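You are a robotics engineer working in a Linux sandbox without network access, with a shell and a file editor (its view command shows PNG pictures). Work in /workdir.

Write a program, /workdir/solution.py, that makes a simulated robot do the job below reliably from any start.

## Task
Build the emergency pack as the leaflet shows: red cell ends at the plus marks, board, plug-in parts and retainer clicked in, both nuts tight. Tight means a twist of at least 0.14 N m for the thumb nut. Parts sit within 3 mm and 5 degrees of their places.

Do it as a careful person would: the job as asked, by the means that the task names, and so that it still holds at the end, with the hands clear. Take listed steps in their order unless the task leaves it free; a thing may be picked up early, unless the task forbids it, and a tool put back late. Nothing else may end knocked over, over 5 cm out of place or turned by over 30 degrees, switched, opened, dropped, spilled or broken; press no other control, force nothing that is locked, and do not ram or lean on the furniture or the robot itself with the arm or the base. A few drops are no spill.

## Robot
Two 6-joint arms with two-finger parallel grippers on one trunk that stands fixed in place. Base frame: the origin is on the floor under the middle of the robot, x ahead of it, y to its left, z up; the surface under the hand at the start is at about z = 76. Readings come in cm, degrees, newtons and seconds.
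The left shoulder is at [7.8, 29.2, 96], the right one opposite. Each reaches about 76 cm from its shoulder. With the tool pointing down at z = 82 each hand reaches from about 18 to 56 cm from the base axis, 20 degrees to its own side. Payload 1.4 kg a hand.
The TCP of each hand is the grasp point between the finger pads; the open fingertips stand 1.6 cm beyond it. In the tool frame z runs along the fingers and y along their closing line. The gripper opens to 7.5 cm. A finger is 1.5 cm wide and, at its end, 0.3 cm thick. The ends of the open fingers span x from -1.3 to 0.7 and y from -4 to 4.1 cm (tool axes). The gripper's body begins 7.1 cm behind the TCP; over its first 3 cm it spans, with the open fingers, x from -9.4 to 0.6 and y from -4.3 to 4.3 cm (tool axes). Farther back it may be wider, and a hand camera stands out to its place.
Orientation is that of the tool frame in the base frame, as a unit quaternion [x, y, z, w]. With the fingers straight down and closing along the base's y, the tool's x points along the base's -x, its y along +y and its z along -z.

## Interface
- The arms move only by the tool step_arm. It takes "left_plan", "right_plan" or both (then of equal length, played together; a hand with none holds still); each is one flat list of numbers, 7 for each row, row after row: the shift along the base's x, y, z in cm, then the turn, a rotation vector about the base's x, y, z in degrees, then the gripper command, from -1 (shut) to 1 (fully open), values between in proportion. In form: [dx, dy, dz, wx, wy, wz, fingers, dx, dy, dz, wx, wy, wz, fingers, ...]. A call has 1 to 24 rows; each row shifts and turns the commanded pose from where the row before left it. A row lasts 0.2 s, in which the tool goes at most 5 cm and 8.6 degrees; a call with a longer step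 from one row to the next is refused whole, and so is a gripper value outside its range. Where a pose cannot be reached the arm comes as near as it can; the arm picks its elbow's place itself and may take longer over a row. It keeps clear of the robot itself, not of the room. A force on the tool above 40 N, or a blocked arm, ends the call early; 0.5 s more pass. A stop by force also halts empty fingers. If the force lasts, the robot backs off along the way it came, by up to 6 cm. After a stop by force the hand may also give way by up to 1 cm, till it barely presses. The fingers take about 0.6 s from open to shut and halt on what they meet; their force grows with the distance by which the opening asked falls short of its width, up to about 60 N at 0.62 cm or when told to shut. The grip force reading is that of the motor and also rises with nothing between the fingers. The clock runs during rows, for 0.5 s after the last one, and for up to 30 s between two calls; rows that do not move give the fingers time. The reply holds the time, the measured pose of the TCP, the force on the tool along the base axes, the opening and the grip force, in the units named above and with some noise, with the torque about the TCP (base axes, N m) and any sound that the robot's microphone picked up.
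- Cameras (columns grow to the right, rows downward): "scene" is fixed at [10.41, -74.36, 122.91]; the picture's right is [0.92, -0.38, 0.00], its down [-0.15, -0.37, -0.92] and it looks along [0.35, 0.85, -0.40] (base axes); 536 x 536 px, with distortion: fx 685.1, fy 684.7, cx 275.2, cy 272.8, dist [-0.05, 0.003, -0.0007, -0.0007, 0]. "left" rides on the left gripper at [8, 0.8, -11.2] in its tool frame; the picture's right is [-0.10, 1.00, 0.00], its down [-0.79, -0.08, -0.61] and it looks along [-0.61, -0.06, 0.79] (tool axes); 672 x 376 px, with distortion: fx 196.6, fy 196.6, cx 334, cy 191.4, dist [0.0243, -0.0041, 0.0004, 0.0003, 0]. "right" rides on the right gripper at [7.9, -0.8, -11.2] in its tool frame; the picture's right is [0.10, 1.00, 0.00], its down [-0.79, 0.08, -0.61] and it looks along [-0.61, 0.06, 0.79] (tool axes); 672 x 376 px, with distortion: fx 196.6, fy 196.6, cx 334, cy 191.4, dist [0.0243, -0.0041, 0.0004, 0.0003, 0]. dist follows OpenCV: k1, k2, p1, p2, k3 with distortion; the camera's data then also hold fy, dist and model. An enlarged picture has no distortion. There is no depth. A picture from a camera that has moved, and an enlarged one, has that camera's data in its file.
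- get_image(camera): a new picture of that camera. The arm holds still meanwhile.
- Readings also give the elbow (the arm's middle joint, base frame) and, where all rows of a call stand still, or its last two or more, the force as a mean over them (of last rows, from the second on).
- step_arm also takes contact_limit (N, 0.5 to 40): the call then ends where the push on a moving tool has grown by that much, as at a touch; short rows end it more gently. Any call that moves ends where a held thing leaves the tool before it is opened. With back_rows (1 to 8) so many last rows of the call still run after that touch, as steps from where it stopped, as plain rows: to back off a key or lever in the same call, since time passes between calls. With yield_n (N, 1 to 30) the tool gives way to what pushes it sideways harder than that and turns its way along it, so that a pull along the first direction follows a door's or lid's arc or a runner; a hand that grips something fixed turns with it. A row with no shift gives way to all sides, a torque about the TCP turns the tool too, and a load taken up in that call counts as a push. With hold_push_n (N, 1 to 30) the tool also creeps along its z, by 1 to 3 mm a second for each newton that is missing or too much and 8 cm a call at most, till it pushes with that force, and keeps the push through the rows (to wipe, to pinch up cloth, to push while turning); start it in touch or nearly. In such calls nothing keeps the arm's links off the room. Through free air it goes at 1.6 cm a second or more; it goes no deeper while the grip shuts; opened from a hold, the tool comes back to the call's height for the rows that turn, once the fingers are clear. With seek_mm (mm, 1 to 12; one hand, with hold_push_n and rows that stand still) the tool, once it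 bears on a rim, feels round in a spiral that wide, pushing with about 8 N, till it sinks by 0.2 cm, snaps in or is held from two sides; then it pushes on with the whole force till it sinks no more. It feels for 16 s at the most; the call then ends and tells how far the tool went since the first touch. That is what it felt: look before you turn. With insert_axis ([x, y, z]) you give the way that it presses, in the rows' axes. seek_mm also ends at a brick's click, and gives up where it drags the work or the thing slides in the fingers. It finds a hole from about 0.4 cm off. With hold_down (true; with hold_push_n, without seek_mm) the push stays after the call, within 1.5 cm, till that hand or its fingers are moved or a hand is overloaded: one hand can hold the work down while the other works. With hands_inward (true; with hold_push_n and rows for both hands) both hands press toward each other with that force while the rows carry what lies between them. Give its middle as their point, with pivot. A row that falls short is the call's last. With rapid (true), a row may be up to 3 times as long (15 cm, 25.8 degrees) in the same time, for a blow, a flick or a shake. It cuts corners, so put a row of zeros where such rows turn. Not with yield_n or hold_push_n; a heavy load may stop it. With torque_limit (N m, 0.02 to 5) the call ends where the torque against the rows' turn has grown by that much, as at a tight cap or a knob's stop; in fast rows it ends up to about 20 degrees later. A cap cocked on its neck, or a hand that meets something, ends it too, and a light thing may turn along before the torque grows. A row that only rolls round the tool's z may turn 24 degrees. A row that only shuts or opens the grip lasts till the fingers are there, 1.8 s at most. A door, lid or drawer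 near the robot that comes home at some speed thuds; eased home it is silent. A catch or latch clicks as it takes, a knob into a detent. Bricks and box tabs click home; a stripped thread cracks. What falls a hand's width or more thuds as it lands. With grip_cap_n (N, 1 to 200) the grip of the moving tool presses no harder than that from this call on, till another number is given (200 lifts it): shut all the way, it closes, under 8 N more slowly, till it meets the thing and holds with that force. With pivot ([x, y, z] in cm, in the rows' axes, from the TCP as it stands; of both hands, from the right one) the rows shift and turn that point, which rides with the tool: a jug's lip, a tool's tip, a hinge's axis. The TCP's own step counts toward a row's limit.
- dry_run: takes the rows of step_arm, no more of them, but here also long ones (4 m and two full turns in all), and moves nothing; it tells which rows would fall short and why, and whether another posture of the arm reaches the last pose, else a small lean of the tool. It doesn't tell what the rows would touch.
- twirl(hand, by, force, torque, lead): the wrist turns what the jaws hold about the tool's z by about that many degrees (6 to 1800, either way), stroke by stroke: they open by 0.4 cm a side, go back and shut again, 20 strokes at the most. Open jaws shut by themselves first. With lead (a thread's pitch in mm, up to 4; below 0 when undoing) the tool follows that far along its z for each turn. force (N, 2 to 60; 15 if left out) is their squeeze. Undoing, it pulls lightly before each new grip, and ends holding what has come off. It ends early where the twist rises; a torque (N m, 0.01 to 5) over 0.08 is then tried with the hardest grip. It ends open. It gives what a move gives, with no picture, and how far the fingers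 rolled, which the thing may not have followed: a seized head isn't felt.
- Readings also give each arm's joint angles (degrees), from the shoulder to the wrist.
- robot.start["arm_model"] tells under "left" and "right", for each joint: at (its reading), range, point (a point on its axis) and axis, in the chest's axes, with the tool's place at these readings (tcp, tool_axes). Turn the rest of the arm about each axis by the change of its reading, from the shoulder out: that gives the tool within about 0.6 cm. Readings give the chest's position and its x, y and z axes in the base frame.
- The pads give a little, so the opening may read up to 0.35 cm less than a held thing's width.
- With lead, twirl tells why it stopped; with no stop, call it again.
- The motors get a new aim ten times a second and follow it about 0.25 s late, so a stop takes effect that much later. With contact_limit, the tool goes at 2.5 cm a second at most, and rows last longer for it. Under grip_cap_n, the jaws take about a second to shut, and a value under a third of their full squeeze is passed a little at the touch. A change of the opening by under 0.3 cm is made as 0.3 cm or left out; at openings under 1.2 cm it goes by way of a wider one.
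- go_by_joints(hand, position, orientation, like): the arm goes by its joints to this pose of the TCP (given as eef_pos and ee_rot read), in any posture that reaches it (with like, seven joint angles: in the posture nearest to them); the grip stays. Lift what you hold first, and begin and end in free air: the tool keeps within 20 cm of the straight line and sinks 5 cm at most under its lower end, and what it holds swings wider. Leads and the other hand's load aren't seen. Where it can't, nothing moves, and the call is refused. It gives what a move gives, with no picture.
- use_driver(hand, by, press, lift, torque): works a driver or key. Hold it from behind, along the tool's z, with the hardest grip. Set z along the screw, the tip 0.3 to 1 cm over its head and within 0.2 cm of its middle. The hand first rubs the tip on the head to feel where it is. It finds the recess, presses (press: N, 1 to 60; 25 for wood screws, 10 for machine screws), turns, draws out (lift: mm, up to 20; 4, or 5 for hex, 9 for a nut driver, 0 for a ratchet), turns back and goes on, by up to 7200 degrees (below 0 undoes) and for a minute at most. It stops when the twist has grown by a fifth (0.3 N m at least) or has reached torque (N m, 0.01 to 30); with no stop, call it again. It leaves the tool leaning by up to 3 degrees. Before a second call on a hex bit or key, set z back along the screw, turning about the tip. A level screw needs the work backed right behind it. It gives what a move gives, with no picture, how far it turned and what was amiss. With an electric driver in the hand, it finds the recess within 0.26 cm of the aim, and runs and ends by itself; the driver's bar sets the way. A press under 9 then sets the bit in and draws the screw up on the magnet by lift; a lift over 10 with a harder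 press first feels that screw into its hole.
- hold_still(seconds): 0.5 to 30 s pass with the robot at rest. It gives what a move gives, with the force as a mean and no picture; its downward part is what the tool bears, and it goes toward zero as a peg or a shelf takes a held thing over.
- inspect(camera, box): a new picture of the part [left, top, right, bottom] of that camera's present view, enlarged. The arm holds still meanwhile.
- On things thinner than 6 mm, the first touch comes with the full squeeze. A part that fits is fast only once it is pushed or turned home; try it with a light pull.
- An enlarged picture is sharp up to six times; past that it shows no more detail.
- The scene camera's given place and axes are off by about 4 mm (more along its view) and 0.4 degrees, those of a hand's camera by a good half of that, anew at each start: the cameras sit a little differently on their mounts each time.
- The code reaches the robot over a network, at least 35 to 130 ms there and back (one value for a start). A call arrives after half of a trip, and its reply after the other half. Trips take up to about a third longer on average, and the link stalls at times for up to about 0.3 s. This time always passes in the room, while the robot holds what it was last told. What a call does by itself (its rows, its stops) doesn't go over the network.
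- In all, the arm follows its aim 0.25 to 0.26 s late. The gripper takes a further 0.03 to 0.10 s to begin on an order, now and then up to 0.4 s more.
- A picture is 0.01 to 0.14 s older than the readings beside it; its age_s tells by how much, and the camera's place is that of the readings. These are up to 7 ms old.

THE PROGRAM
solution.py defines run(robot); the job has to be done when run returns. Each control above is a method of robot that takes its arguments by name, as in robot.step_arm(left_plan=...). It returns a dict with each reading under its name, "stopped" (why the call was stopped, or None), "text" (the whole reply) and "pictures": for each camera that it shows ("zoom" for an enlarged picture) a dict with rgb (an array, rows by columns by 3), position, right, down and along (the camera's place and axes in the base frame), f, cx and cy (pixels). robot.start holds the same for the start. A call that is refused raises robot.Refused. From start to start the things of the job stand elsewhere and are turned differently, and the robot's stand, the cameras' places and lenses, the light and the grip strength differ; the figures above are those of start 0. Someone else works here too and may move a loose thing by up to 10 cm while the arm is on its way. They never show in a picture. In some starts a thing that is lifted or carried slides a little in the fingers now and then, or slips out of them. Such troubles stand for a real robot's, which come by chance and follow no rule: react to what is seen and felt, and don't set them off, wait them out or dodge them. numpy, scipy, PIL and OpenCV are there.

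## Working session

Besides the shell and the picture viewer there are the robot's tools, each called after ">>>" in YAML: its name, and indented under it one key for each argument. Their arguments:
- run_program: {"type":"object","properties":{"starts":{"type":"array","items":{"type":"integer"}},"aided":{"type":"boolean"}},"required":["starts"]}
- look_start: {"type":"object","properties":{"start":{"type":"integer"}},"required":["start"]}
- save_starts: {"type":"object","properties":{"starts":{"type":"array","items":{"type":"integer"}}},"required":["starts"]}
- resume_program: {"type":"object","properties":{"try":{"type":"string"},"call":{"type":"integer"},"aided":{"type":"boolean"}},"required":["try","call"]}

Start 0 reads:
t: 0.0
left_eef_pos: [27.97, 18.22, 102.76]
left_ee_rot: [0.001, 1.0, 0.0, -0.002]
left_force: [0.1, 0.7, -0.7]
left_ft_torque: [-0.03, 0.01, -0.06]
left_opening: 7.49
left_grip_force: 0.0
left_joint angles: [24.0, 4.6, 0.0, 89.0, 86.6, 89.9, 23.9]
left_elbow: [9.78, 28.31, 122.29]
right_eef_pos: [26.13, -7.77, 99.73]
right_ee_rot: [-0.001, 1.0, 0.002, 0.0]
right_force: [-0.1, -0.7, -0.5]
right_ft_torque: [-0.06, 0.0, -0.01]
right_opening: 7.49
right_grip_force: 0.1
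right_joint angles: [42.1, 12.9, 0.0, 86.2, 80.7, 89.8, 42.0]
right_elbow: [11.9, -24.68, 121.69]
chest position: [0.0, 0.01, 96.0]
chest axes: [[1.0, 0.0, 0.0], [0.0, 1.0, 0.0], [0.0, 0.0, 1.0]]
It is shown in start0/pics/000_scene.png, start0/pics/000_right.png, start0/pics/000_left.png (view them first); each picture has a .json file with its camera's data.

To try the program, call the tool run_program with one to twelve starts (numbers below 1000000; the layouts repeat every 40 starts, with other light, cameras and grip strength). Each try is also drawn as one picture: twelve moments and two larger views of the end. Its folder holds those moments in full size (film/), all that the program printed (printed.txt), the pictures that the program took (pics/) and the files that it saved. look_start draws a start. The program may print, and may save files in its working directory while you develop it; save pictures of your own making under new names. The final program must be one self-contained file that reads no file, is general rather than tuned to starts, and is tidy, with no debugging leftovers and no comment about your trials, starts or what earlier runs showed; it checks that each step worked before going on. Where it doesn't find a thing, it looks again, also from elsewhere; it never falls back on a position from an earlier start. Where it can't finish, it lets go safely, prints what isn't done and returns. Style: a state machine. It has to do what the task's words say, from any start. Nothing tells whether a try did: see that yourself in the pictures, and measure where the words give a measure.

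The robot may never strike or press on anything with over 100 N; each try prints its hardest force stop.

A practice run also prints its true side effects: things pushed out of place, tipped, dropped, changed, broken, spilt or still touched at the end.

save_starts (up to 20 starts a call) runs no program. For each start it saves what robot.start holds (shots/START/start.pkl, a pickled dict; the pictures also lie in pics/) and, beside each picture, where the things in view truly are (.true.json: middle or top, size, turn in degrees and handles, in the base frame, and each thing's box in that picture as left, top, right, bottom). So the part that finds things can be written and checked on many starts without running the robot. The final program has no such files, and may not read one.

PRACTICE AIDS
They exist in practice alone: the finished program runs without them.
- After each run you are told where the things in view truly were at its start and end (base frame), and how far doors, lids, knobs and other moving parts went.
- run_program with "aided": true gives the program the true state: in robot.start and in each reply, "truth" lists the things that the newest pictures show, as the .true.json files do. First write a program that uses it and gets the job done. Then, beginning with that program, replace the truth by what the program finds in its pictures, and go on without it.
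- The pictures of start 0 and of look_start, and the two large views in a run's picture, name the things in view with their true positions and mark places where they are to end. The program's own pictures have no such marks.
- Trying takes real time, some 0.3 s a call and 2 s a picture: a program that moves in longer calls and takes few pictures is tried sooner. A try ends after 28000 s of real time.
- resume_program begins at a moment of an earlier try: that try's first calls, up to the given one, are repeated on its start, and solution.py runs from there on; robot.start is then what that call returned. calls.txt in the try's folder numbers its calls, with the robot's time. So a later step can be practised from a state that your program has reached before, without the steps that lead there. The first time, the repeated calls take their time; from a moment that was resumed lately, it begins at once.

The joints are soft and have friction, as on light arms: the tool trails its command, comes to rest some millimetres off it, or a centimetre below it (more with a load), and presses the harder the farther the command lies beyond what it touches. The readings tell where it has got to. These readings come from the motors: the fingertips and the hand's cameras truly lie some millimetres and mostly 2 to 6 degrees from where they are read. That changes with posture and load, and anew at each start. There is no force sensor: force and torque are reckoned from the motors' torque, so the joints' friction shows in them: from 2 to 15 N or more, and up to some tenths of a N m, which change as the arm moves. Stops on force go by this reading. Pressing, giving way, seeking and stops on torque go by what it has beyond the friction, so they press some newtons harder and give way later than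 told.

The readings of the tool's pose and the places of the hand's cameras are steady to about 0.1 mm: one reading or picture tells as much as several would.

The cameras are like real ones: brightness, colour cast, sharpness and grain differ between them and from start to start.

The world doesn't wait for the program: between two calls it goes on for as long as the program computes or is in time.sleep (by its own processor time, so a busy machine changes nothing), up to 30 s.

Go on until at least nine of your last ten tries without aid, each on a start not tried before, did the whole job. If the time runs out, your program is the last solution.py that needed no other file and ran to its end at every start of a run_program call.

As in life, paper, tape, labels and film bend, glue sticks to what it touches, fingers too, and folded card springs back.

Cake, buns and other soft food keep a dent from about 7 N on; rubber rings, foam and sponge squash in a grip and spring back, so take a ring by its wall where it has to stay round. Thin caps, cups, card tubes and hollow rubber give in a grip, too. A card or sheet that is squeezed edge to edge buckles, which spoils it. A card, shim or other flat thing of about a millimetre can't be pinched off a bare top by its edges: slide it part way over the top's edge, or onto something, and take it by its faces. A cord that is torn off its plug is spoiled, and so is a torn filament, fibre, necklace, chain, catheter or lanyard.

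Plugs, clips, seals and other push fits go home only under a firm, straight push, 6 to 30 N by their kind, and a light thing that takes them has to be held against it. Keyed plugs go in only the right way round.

```bash
cd /workdir; ls -laR . | head -60; nproc; free -g; python3 -V; python3 -c "import cv2, numpy, scipy; print(cv2.__version__, numpy.__version__, scipy.__version__)"
```

```text
.:
total 16
drwxr-xr-x  4 agent agent 4096 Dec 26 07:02 .
drwxr-xr-x 22 root  root  4096 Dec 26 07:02 ..
drwxr-xr-x  2 agent agent 4096 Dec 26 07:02 pics
drwxr-xr-x  3 agent agent 4096 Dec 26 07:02 start0

./pics:
total 8
drwxr-xr-x 2 agent agent 4096 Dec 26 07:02 .
drwxr-xr-x 4 agent agent 4096 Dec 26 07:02 ..

./start0:
total 12
drwxr-xr-x 3 agent agent 4096 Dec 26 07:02 .
drwxr-xr-x 4 agent agent 4096 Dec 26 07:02 ..
drwxr-xr-x 2 agent agent 4096 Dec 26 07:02 pics

./start0/pics:
total 1096
drwxr-xr-x 2 agent agent   4096 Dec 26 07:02 .
drwxr-xr-x 3 agent agent   4096 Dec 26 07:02 ..
-rw-r--r-- 1 agent agent    275 Jan  1  1970 000_left.json
-rw-r--r-- 1 agent agent 353921 Jan  1  1970 000_left.png
-rw-r--r-- 1 agent agent    273 Jan  1  1970 000_right.json
-rw-r--r-- 1 agent agent 350888 Jan  1  1970 000_right.png
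-rw-r--r-- 1 agent agent    272 Jan  1  1970 000_scene.json
-rw-r--r-- 1 agent agent 391949 Jan  1  1970 000_scene.png
2
               total        used        free      shared  buff/cache   available
Mem:               3           0           3           0           0           3
Swap:              0           0           0
Python 3.13.15
4.12.0 2.3.5 1.16.1
```

View /workdir/start0/pics/000_scene.png

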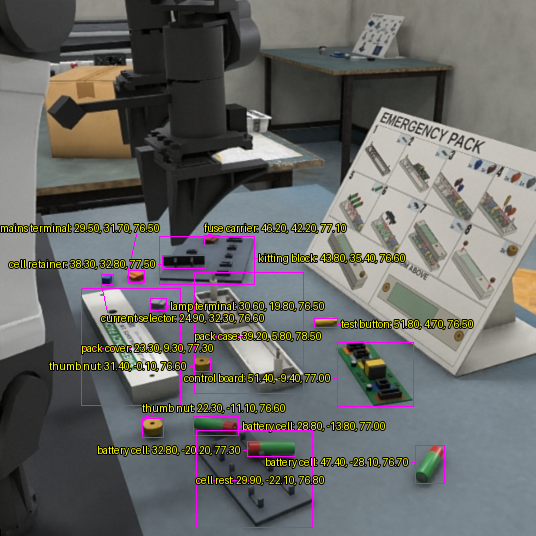

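View /workdir/start0/pics/000_right.png

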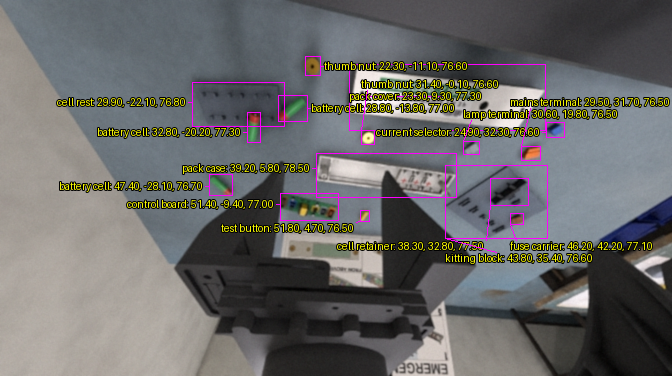

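View /workdir/start0/pics/000_left.png

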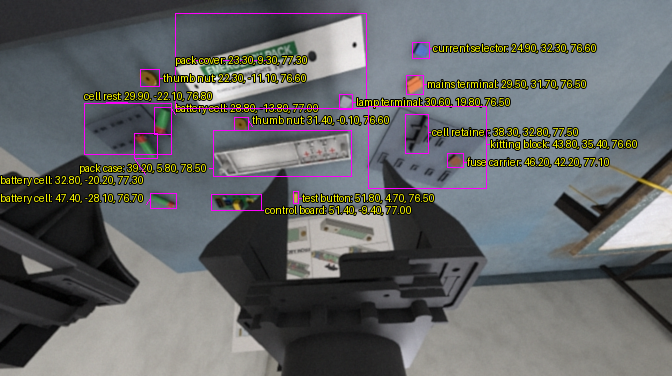

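```bash
cd /workdir; cat start0/pics/*.json; cat > solution.py <<'EOF'
import pickle
def run(robot):
    s = robot.start
    for k,v in s.items():
        if k!='pictures': print(k, v)
    print([a for a in dir(robot) if not a.startswith('__')])
    r = robot.inspect(camera='scene', box=[300,100,536,380])
    print(r.keys(), r['text'])
    for k,v in r['pictures']['zoom'].items():
        print(k, v.shape if k=='rgb' else v)
    for box in ([350,100,450,200],[430,130,536,236],[310,170,420,280],[410,190,520,300],[350,260,480,380]):
        r = robot.inspect(camera='scene', box=box)
    for box in ([70,220,300,450],[150,220,260,330],[190,270,320,400],[320,310,430,420],[180,400,320,536],[80,250,180,350]):
        r = robot.inspect(camera='scene', box=box)
EOF
```

```text
{"position": [19.99, 19.01, 113.99], "right": [0.0991, 0.9951, -0.0018], "down": [0.7886, -0.0775, 0.6099], "along": [0.6068, -0.0619, -0.7924], "f": 196.6, "cx": 334.0, "cy": 191.4, "fy": 196.6, "dist": [0.0243, -0.0041, 0.0004, 0.0003, 0], "model": "radial", "age_s": 0.08}{"position": [18.25, -8.63, 110.99], "right": [-0.0995, 0.9951, 0.0025], "down": [0.7869, 0.0771, 0.6123], "along": [0.609, 0.0629, -0.7906], "f": 196.6, "cx": 334.0, "cy": 191.4, "fy": 196.6, "dist": [0.0243, -0.0041, 0.0004, 0.0003, 0], "model": "radial", "age_s": 0.083}{"position": [10.41, -74.36, 122.91], "right": [0.9236, -0.3834, 0.0], "down": [-0.154, -0.371, -0.9158], "along": [0.3511, 0.8458, -0.4017], "f": 685.1, "cx": 275.2, "cy": 272.8, "fy": 684.7, "dist": [-0.05, 0.003, -0.0007, -0.0007, 0], "model": "radial", "age_s": 0.091}
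```

>>> run_program:
  starts: [0]
  aided: true

```text
start 0: the program ran to its end; ended at 1 s after 12 calls; force stops 0; side effects: none; picture: runs/001_start0/film.png
truly, at the start (base frame, cm): pack case middle [39.2, 5.8, 78.5], turned -90.0 degrees; battery cell middle [28.8, -13.8, 77.0], turned -136.0 degrees; battery cell middle [32.8, -20.2, 77.3], turned 76.0 degrees; battery cell middle [47.4, -28.1, 76.7], turned -54.0 degrees; pack cover middle [23.3, 9.3, 77.3], turned 94.0 degrees; control board middle [51.4, -9.4, 77.0], turned 81.0 degrees; fuse carrier middle [46.2, 42.2, 77.1], turned -42.0 degrees; current selector middle [24.9, 32.3, 76.6], turned 60.0 degrees; test button middle [51.8, 4.7, 76.5], turned -12.0 degrees; lamp terminal middle [30.6, 19.8, 76.5], turned -35.0 degrees; mains terminal middle [29.5, 31.7, 76.5], turned -156.0 degrees; cell retainer middle [38.3, 32.8, 77.5], turned 163.0 degrees; thumb nut middle [31.4, -0.1, 76.6], turned -91.0 degrees; thumb nut middle [22.3, -11.1, 76.6], turned -122.0 degrees; cell rest middle [29.9, -22.1, 76.8], turned -81.0 degrees; kitting block middle [43.8, 35.4, 76.6], turned -117.0 degrees
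truly, at the end (base frame, cm): pack case middle [39.2, 5.8, 78.5], turned -90.0 degrees; battery cell middle [28.8, -13.8, 77.0], turned -136.0 degrees; battery cell middle [32.8, -20.2, 77.3], turned 76.0 degrees; battery cell middle [47.4, -28.1, 76.7], turned -54.0 degrees; pack cover middle [23.3, 9.3, 77.3], turned 94.0 degrees; control board middle [51.4, -9.4, 77.0], turned 81.0 degrees; fuse carrier middle [46.2, 42.2, 77.1], turned -42.0 degrees; current selector middle [24.9, 32.3, 76.6], turned 60.0 degrees; test button middle [51.8, 4.7, 76.5], turned -12.0 degrees; lamp terminal middle [30.6, 19.8, 76.5], turned -35.0 degrees; mains terminal middle [29.5, 31.7, 76.5], turned -156.0 degrees; cell retainer middle [38.3, 32.8, 77.5], turned 163.0 degrees; thumb nut middle [31.4, -0.1, 76.6], turned -91.0 degrees; thumb nut middle [22.3, -11.1, 76.6], turned -122.0 degrees; cell rest middle [29.9, -22.1, 76.8], turned -81.0 degrees; kitting block middle [43.8, 35.4, 76.6], turned -117.0 degrees
 2.3, 2.0], 'yaw': -156.0, 'tilt': 90, 'foot_top_z': [76.0, 77.1]}, {'name': 'cell retainer', 'centre': [38.3, 32.8, 77.5], 'size': [7.2, 1.8, 2.9], 'yaw': 163.0, 'tilt': 90, 'foot_top_z': [76.6, 78.4]}, {'name': 'thumb nut', 'centre': [31.4, -0.1, 76.6], 'size': [2.2, 2.2, 1.3], 'yaw': -91.0, 'tilt': 0, 'foot_top_z': [76.0, 77.3]}, {'name': 'thumb nut', 'centre': [22.3, -11.1, 76.6], 'size': [2.2, 2.2, 1.3], 'yaw': -122.0, 'tilt': 0, 'foot_top_z': [76.0, 77.3]}, {'name': 'cell rest', 'centre': [29.9, -22.1, 76.8], 'size': [13.0, 6.4, 1.7], 'yaw': -81.0, 'tilt': 0, 'foot_top_z': [76.0, 77.7]}, {'name': 'kitting block', 'centre': [43.8, 35.4, 76.6], 'size': [20.0, 14.0, 1.2], 'yaw': -117.0, 'tilt': 0, 'foot_top_z': [76.0, 77.2]}]
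arm_model {'left': {'at': [24.04, 4.62, 0.0, 88.97, 86.59, 89.92, 23.93], 'range': [[-148.0, 173.0], [-88.0, 118.0], [0.0, 0.0], [2.0, 175.0], [-88.0, 88.0], [2.0, 178.0], [-118.0, 118.0]], 'point': [[6.0, 30.0, -4.09], [7.83, 29.18, 0.0], [7.83, 29.18, 0.0], [9.77, 28.32, 26.31], [32.44, 18.21, 30.77], [36.03, 16.61, 23.36], [32.41, 18.22, 19.84]], 'axis': [[0.0, 0.0, -1.0], [0.4073, 0.9133, 0.0], [0.0, 0.0, 0.0], [0.4073, 0.9133, 0.0], [0.4073, 0.9133, 0.0], [0.9133, -0.4073, -0.0031], [0.0034, 0.0001, 1.0]], 'slides': [False, False, False, False, False, False, False], 'tcp': [27.96, 18.22, 6.76], 'tool_axes': [[-1.0, 0.0018, 0.0034], [0.0018, 1.0, -0.0001], [-0.0034, -0.0001, -1.0]]}, 'right': {'at': [42.08, 12.93, 0.0, 86.22, 80.73, 89.82, 41.98], 'range': [[-148.0, 173.0], [-88.0, 118.0], [0.0, 0.0], [2.0, 175.0], [-88.0, 88.0], [2.0, 178.0], [-118.0, 118.0]], 'point': [[6.0, -30.0, -4.09], [7.48, -28.66, 0.0], [7.48, -28.66, 0.0], [11.87, -24.7, 25.73], [30.53, -7.85, 27.76], [33.47, -5.19, 20.37], [30.54, -7.83, 16.83]], 'axis': [[0.0, 0.0, 1.0], [-0.6702, 0.7422, 0.0], [0.0, 0.0, 0.0], [-0.6702, 0.7422, 0.0], [-0.6702, 0.7422, 0.0], [-0.7422, -0.6702, -0.0022], [-0.0004, 0.0038, -1.0]], 'slides': [False, False, False, False, False, False, False], 'tcp': [26.13, -7.78, 3.73], 'tool_axes': [[-1.0, -0.0018, 0.0004], [-0.0018, 1.0, 0.0038], [-0.0004, 0.0038, -1.0]]}}
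['Refused', '_answer', '_n', 'start']
dict_keys(['stopped', 'text', '1.89 times; it has an f, cx and cy of its own', 'truth', 'pictures']) 1.89 times; it has an f, cx and cy of its own
position [ 10.41 -74.36 122.91]
right [ 0.9236 -0.3834  0.    ]
down [-0.154  -0.371  -0.9158]
along [ 0.3511  0.8458 -0.4017]
f 1297.5
cx 7.0
cy 330.6
age_s 0.091
rgb (536, 536, 3)
```

>>> save_starts:
  starts: [0,1,2,3,4,5,6,7,8,9,10,11,12,13,14,15,16,17,18,19]

```text
shots/0: start.pkl, pics/000_scene.true.json, pics/000_right.true.json, pics/000_left.true.json
shots/1: start.pkl, pics/000_scene.true.json, pics/000_right.true.json, pics/000_left.true.json
shots/2: start.pkl, pics/000_scene.true.json, pics/000_right.true.json, pics/000_left.true.json
shots/3: start.pkl, pics/000_scene.true.json, pics/000_right.true.json, pics/000_left.true.json
shots/4: start.pkl, pics/000_scene.true.json, pics/000_right.true.json, pics/000_left.true.json
shots/5: start.pkl, pics/000_scene.true.json, pics/000_right.true.json, pics/000_left.true.json
shots/6: start.pkl, pics/000_scene.true.json, pics/000_right.true.json, pics/000_left.true.json
shots/7: start.pkl, pics/000_scene.true.json, pics/000_right.true.json, pics/000_left.true.json
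shots/8: start.pkl, pics/000_scene.true.json, pics/000_right.true.json, pics/000_left.true.json
shots/9: start.pkl, pics/000_scene.true.json, pics/000_right.true.json, pics/000_left.true.json
shots/10: start.pkl, pics/000_scene.true.json, pics/000_right.true.json, pics/000_left.true.json
shots/11: start.pkl, pics/000_scene.true.json, pics/000_right.true.json, pics/000_left.true.json
shots/12: start.pkl, pics/000_scene.true.json, pics/000_right.true.json, pics/000_left.true.json
shots/13: start.pkl, pics/000_scene.true.json, pics/000_right.true.json, pics/000_left.true.json
shots/14: start.pkl, pics/000_scene.true.json, pics/000_right.true.json, pics/000_left.true.json
shots/15: start.pkl, pics/000_scene.true.json, pics/000_right.true.json, pics/000_left.true.json
shots/16: start.pkl, pics/000_scene.true.json, pics/000_right.true.json, pics/000_left.true.json
shots/17: start.pkl, pics/000_scene.true.json, pics/000_right.true.json, pics/000_left.true.json
shots/18: start.pkl, pics/000_scene.true.json, pics/000_right.true.json, pics/000_left.true.json
shots/19: start.pkl, pics/000_scene.true.json, pics/000_right.true.json, pics/000_left.true.json
```

```bash
cd /workdir; ls -R runs | head -60; cat runs/001_start0/printed.txt | cut -c1-4000 | head -40; cat runs/001_start0/calls.txt; cat shots/0/pics/000_scene.true.json
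```

```text
runs:
001_start0

runs/001_start0:
calls.txt
film
film.png
pics
printed.txt
solution.py

runs/001_start0/film:
00_0s.png
01_0s.png
02_0s.png
03_0s.png
04_0s.png
05_0s.png
06_1s.png
07_1s.png
08_1s.png
09_1s.png
10_1s.png
11_1s.png

runs/001_start0/pics:
000_left.json
000_left.png
000_right.json
000_right.png
000_scene.json
000_scene.png
001_zoom.json
001_zoom.png
002_zoom.json
002_zoom.png
003_zoom.json
003_zoom.png
004_zoom.json
004_zoom.png
005_zoom.json
005_zoom.png
006_zoom.json
006_zoom.png
007_zoom.json
007_zoom.png
008_zoom.json
008_zoom.png
009_zoom.json
009_zoom.png
010_zoom.json
010_zoom.png
011_zoom.json
011_zoom.png
012_zoom.json
012_zoom.png
stopped None
text t: 0.0
left_eef_pos: [27.97, 18.22, 102.76]
left_ee_rot: [0.001, 1.0, 0.0, -0.002]
left_force: [0.1, 0.7, -0.7]
left_ft_torque: [-0.03, 0.01, -0.06]
left_opening: 7.49
left_grip_force: 0.0
left_joint angles: [24.0, 4.6, 0.0, 89.0, 86.6, 89.9, 23.9]
left_elbow: [9.78, 28.31, 122.29]
right_eef_pos: [26.13, -7.77, 99.73]
right_ee_rot: [-0.001, 1.0, 0.002, 0.0]
right_force: [-0.1, -0.7, -0.5]
right_ft_torque: [-0.06, 0.0, -0.01]
right_opening: 7.49
right_grip_force: 0.1
right_joint angles: [42.1, 12.9, 0.0, 86.2, 80.7, 89.8, 42.0]
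right_elbow: [11.9, -24.68, 121.69]
chest position: [0.0, 0.01, 96.0]
chest axes: [[1.0, 0.0, 0.0], [0.0, 1.0, 0.0], [0.0, 0.0, 1.0]]
t 0.0
left_eef_pos [27.97, 18.22, 102.76]
left_ee_rot [0.001, 1.0, 0.0, -0.002]
left_force [0.1, 0.7, -0.7]
left_ft_torque [-0.03, 0.01, -0.06]
left_opening 7.49
left_grip_force 0.0
left_joint angles [24.0, 4.6, 0.0, 89.0, 86.6, 89.9, 23.9]
left_elbow [9.78, 28.31, 122.29]
right_eef_pos [26.13, -7.77, 99.73]
right_ee_rot [-0.001, 1.0, 0.002, 0.0]
right_force [-0.1, -0.7, -0.5]
right_ft_torque [-0.06, 0.0, -0.01]
right_opening 7.49
right_grip_force 0.1
right_joint angles [42.1, 12.9, 0.0, 86.2, 80.7, 89.8, 42.0]
right_elbow [11.9, -24.68, 121.69]
chest position [0.0, 0.01, 96.0]
chest axes [[1.0, 0.0, 0.0], [0.0, 1.0, 0.0], [0.0, 0.0, 1.0]]
truth [{'name': 'pack case', 'centre': [39.2, 5.8, 78.5], 'size': [28.0, 5.8, 5.0], 'yaw': -90.0, 'tilt': 0, 'foot_top_z': [76.0, 81.0]}, {'name': 'battery cell', 'centre': [28.8, -13.8, 77.0], 'size': [1.4, 5.0, 1.4], 'yaw': -136.0, 'tilt': 8, 'foot_top_z': [76.0, 78.1]}, {'name': 'battery cell', 'centre': [32.8, -20.2, 77.3], 'size': [1.4, 5.0, 1.4], 'yaw': 76.0, 'tilt': 7, 'foot_top_z': [76.3, 78.3]}, {'name': 'battery cell', 'centre': [47.4, -28.1, 76.7], 'size': [1.4, 5.0, 1.4], 'yaw': -54.0, 'tilt': 0, 'foot_top_z': [76.0, 77.4]}, {'name': 'pack cover', 'centre': [23.3, 9.3, 77.3], 'size': [28.0, 5.8, 2.6], 'yaw': 94.0, 'tilt': 0, 'foot_top_z': [76.0, 78.6]}, {'name': 'control board', 'centre': [51.4, -9.4, 77.0], 'size': [14.0, 5.0, 2.1], 'yaw': 81.0, 'tilt': 0, 'foot_top_z': [76.0, 78.1]}, {'name': 'fuse carrier', 'centre': [46.2, 42.2, 77.1], 'size': [1.0, 2.7, 2.0], 'yaw': -42.0, 'tilt': 90, 'foot_top_z': [76.6, 77.6]}, {'name': 'current selector', 'centre': [24.9, 32.3, 76.6], 'size': [1.2, 1.4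, 2.0], 'yaw': 60.0, 'tilt': 90, 'foot_top_z': [76.0, 77.2]}, {'name': 'test button', 'centre': [51.8, 4.7, 76.5], 'size': [1.1, 1.1, 3.4], 'yaw': -12.0, 'tilt': 90, 'foot_top_z': [76.0, 77.1]}, {'name': 'lamp terminal', 'centre': [30.6, 19.8, 76.5], 'size': [1.1, 1.8, 2.0], 'yaw': -35.0, 'tilt': 90, 'foot_top_z': [76.0, 77.1]}, {'name': 'mains terminal', 'centre': [29.5, 31.7, 76.5], 'size': [1.1, 2.3, 2.0], 'yaw': -156.0, 'tilt': 90, 'foot_top_z': [76.0, 77.1]}, {'name': 'cell retainer', 'centre': [38.3, 32.8, 77.5], 'size': [7.2, 1.8, 2.9], 'yaw': 163.0, 'tilt': 90, 'foot_top_z': [76.6, 78.4]}, {'name': 'thumb nut', 'centre': [31.4, -0.1, 76.6], 'size': [2.2, 2.2, 1.3], 'yaw': -91.0, 'tilt': 0, 'foot_top_z': [76.0, 77.3]}, {'name': 'thumb nut', 'centre': [22.3, -11.1, 76.6], 'size': [2.2, 2.2, 1.3], 'yaw': -122.0, 'tilt': 0, 'foot_top_z': [76.0, 77.3]}, {'name': 'cell rest', 'centre': [29.9, -22.1, 76.8], 'size': [13.0, 6.4, 1.7], 'yaw': -81.0, 'tilt': 0, 'foot_top_z': [76.0, 77.7]}, {'name': 'kitting block', 'centre': [43.8, 35.4, 76.6], 'size': [20.0, 14.0, 1.2], 'yaw': -117.0, 'tilt': 0, 'foot_top_z': [76.0, 77.2]}]
1 0.1 s inspect
2 0.2 s inspect
3 0.3 s inspect
4 0.5 s inspect
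5 0.6 s inspect
6 0.7 s inspect
7 0.8 s inspect
8 0.9 s inspect
9 1.1 s inspect
10 1.2 s inspect
11 1.3 s inspect
12 1.4 s inspect
{"time_s": 0.0, "things": [{"name": "pack case", "centre": [39.2, 5.8, 78.5], "size": [28.0, 5.8, 5.0], "yaw": -90.0, "tilt": 0, "foot_top_z": [76.0, 81.0], "box": [194, 272, 303, 393]}, {"name": "battery cell", "centre": [28.8, -13.8, 77.0], "size": [1.4, 5.0, 1.4], "yaw": -136.0, "tilt": 8, "foot_top_z": [76.0, 78.1], "box": [193, 416, 238, 435]}, {"name": "battery cell", "centre": [32.8, -20.2, 77.3], "size": [1.4, 5.0, 1.4], "yaw": 76.0, "tilt": 7, "foot_top_z": [76.3, 78.3], "box": [247, 441, 295, 456]}, {"name": "battery cell", "centre": [47.4, -28.1, 76.7], "size": [1.4, 5.0, 1.4], "yaw": -54.0, "tilt": 0, "foot_top_z": [76.0, 77.4], "box": [415, 445, 444, 483]}, {"name": "pack cover", "centre": [23.3, 9.3, 77.3], "size": [28.0, 5.8, 2.6], "yaw": 94.0, "tilt": 0, "foot_top_z": [76.0, 78.6], "box": [81, 288, 180, 405]}, {"name": "control board", "centre": [51.4, -9.4, 77.0], "size": [14.0, 5.0, 2.1], "yaw": 81.0, "tilt": 0, "foot_top_z": [76.0, 78.1], "box": [337, 342, 413, 406]}, {"name": "fuse carrier", "centre": [46.2, 42.2, 77.1], "size": [1.0, 2.7, 2.0], "yaw": -42.0, "tilt": 90, "foot_top_z": [76.6, 77.6], "box": [204, 235, 219, 245]}, {"name": "current selector", "centre": [24.9, 32.3, 76.6], "size": [1.2, 1.4, 2.0], "yaw": 60.0, "tilt": 90, "foot_top_z": [76.0, 77.2], "box": [101, 274, 113, 284]}, {"name": "test button", "centre": [51.8, 4.7, 76.5], "size": [1.1, 1.1, 3.4], "yaw": -12.0, "tilt": 90, "foot_top_z": [76.0, 77.1], "box": [314, 318, 337, 327]}, {"name": "lamp terminal", "centre": [30.6, 19.8, 76.5], "size": [1.1, 1.8, 2.0], "yaw": -35.0, "tilt": 90, "foot_top_z": [76.0, 77.1], "box": [150, 298, 166, 310]}, {"name": "mains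 terminal", "centre": [29.5, 31.7, 76.5], "size": [1.1, 2.3, 2.0], "yaw": -156.0, "tilt": 90, "foot_top_z": [76.0, 77.1], "box": [128, 270, 144, 282]}, {"name": "cell retainer", "centre": [38.3, 32.8, 77.5], "size": [7.2, 1.8, 2.9], "yaw": 163.0, "tilt": 90, "foot_top_z": [76.6, 78.4], "box": [162, 255, 205, 268]}, {"name": "thumb nut", "centre": [31.4, -0.1, 76.6], "size": [2.2, 2.2, 1.3], "yaw": -91.0, "tilt": 0, "foot_top_z": [76.0, 77.3], "box": [193, 357, 210, 371]}, {"name": "thumb nut", "centre": [22.3, -11.1, 76.6], "size": [2.2, 2.2, 1.3], "yaw": -122.0, "tilt": 0, "foot_top_z": [76.0, 77.3], "box": [142, 418, 163, 437]}, {"name": "cell rest", "centre": [29.9, -22.1, 76.8], "size": [13.0, 6.4, 1.7], "yaw": -81.0, "tilt": 0, "foot_top_z": [76.0, 77.7], "box": [196, 430, 312, 527]}, {"name": "kitting block", "centre": [43.8, 35.4, 76.6], "size": [20.0, 14.0, 1.2], "yaw": -117.0, "tilt": 0, "foot_top_z": [76.0, 77.2], "box": [159, 236, 254, 284]}]}
```

```bash
cd /workdir; mkdir -p tmp; cat > mont.py <<'EOF'
import sys, cv2, numpy as np
def mont(files, out, cols=3, scale=1.0):
    ims=[cv2.imread(f) if isinstance(f,str) else f for f in files]
    ims=[cv2.resize(i,None,fx=scale,fy=scale,interpolation=cv2.INTER_CUBIC if scale>1 else cv2.INTER_AREA) for i in ims]
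    h=max(i.shape[0] for i in ims); w=max(i.shape[1] for i in ims)
    rows=(len(ims)+cols-1)//cols
    M=np.zeros((rows*h,cols*w,3),np.uint8)
    for k,i in enumerate(ims):
        M[(k//cols)*h:(k//cols)*h+i.shape[0],(k%cols)*w:(k%cols)*w+i.shape[1]]=i
    cv2.imwrite(out,M)
if __name__=='__main__':
    mont(sys.argv[4:],sys.argv[1],int(sys.argv[2]),float(sys.argv[3]))
EOF
python3 mont.py tmp/a.png 3 1 runs/001_start0/pics/00[1-6]_zoom.png; python3 mont.py tmp/b.png 3 1 runs/001_start0/pics/00[7-9]_zoom.png runs/001_start0/pics/01?_zoom.png
```

```text
(no output)
```

View /workdir/tmp/a.png

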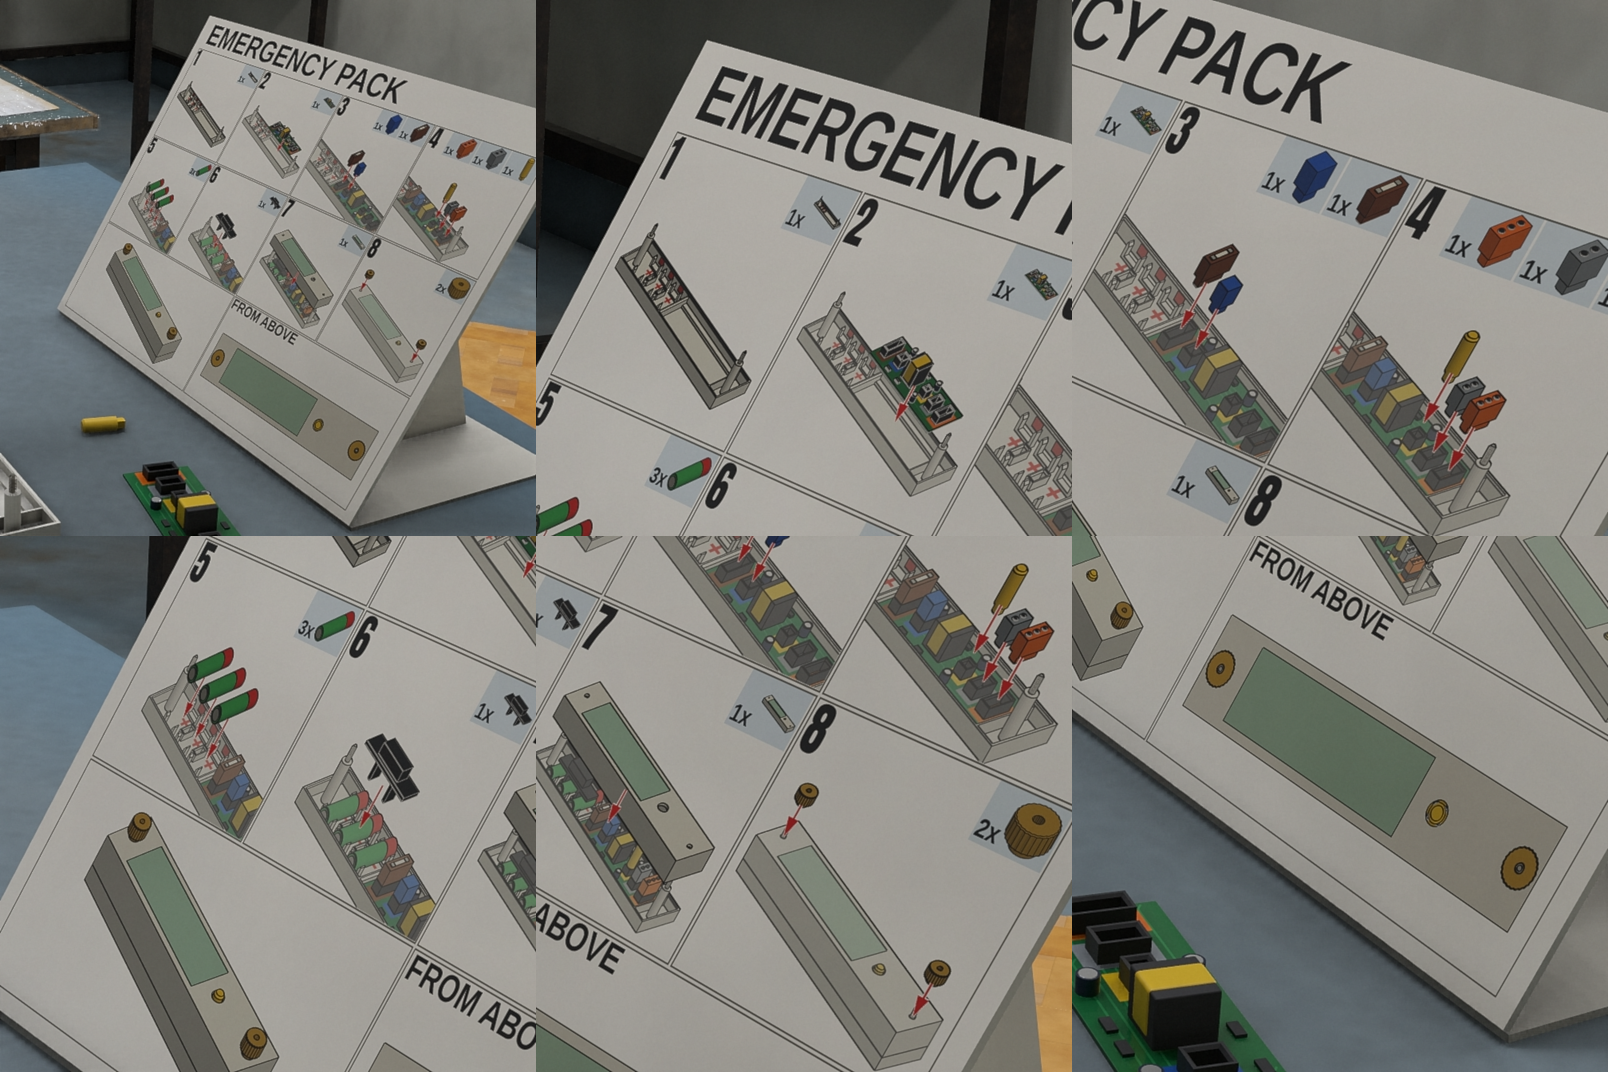

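View /workdir/tmp/b.png

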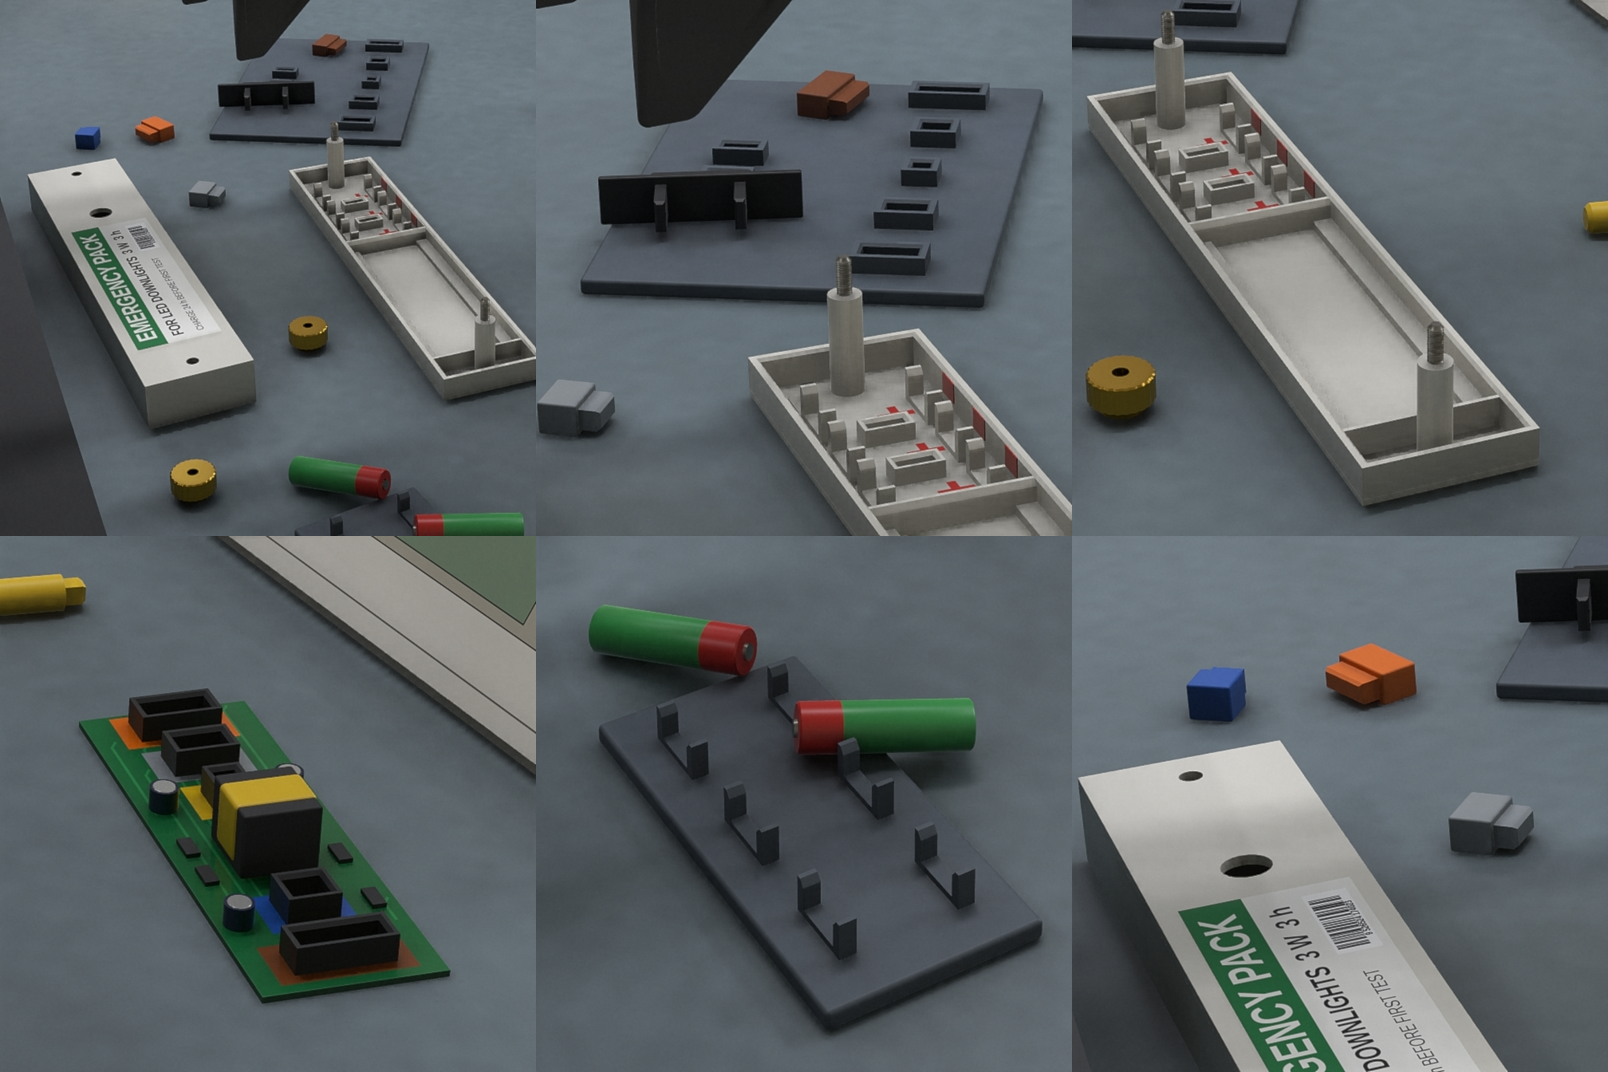

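View /workdir/runs/001_start0/film.png

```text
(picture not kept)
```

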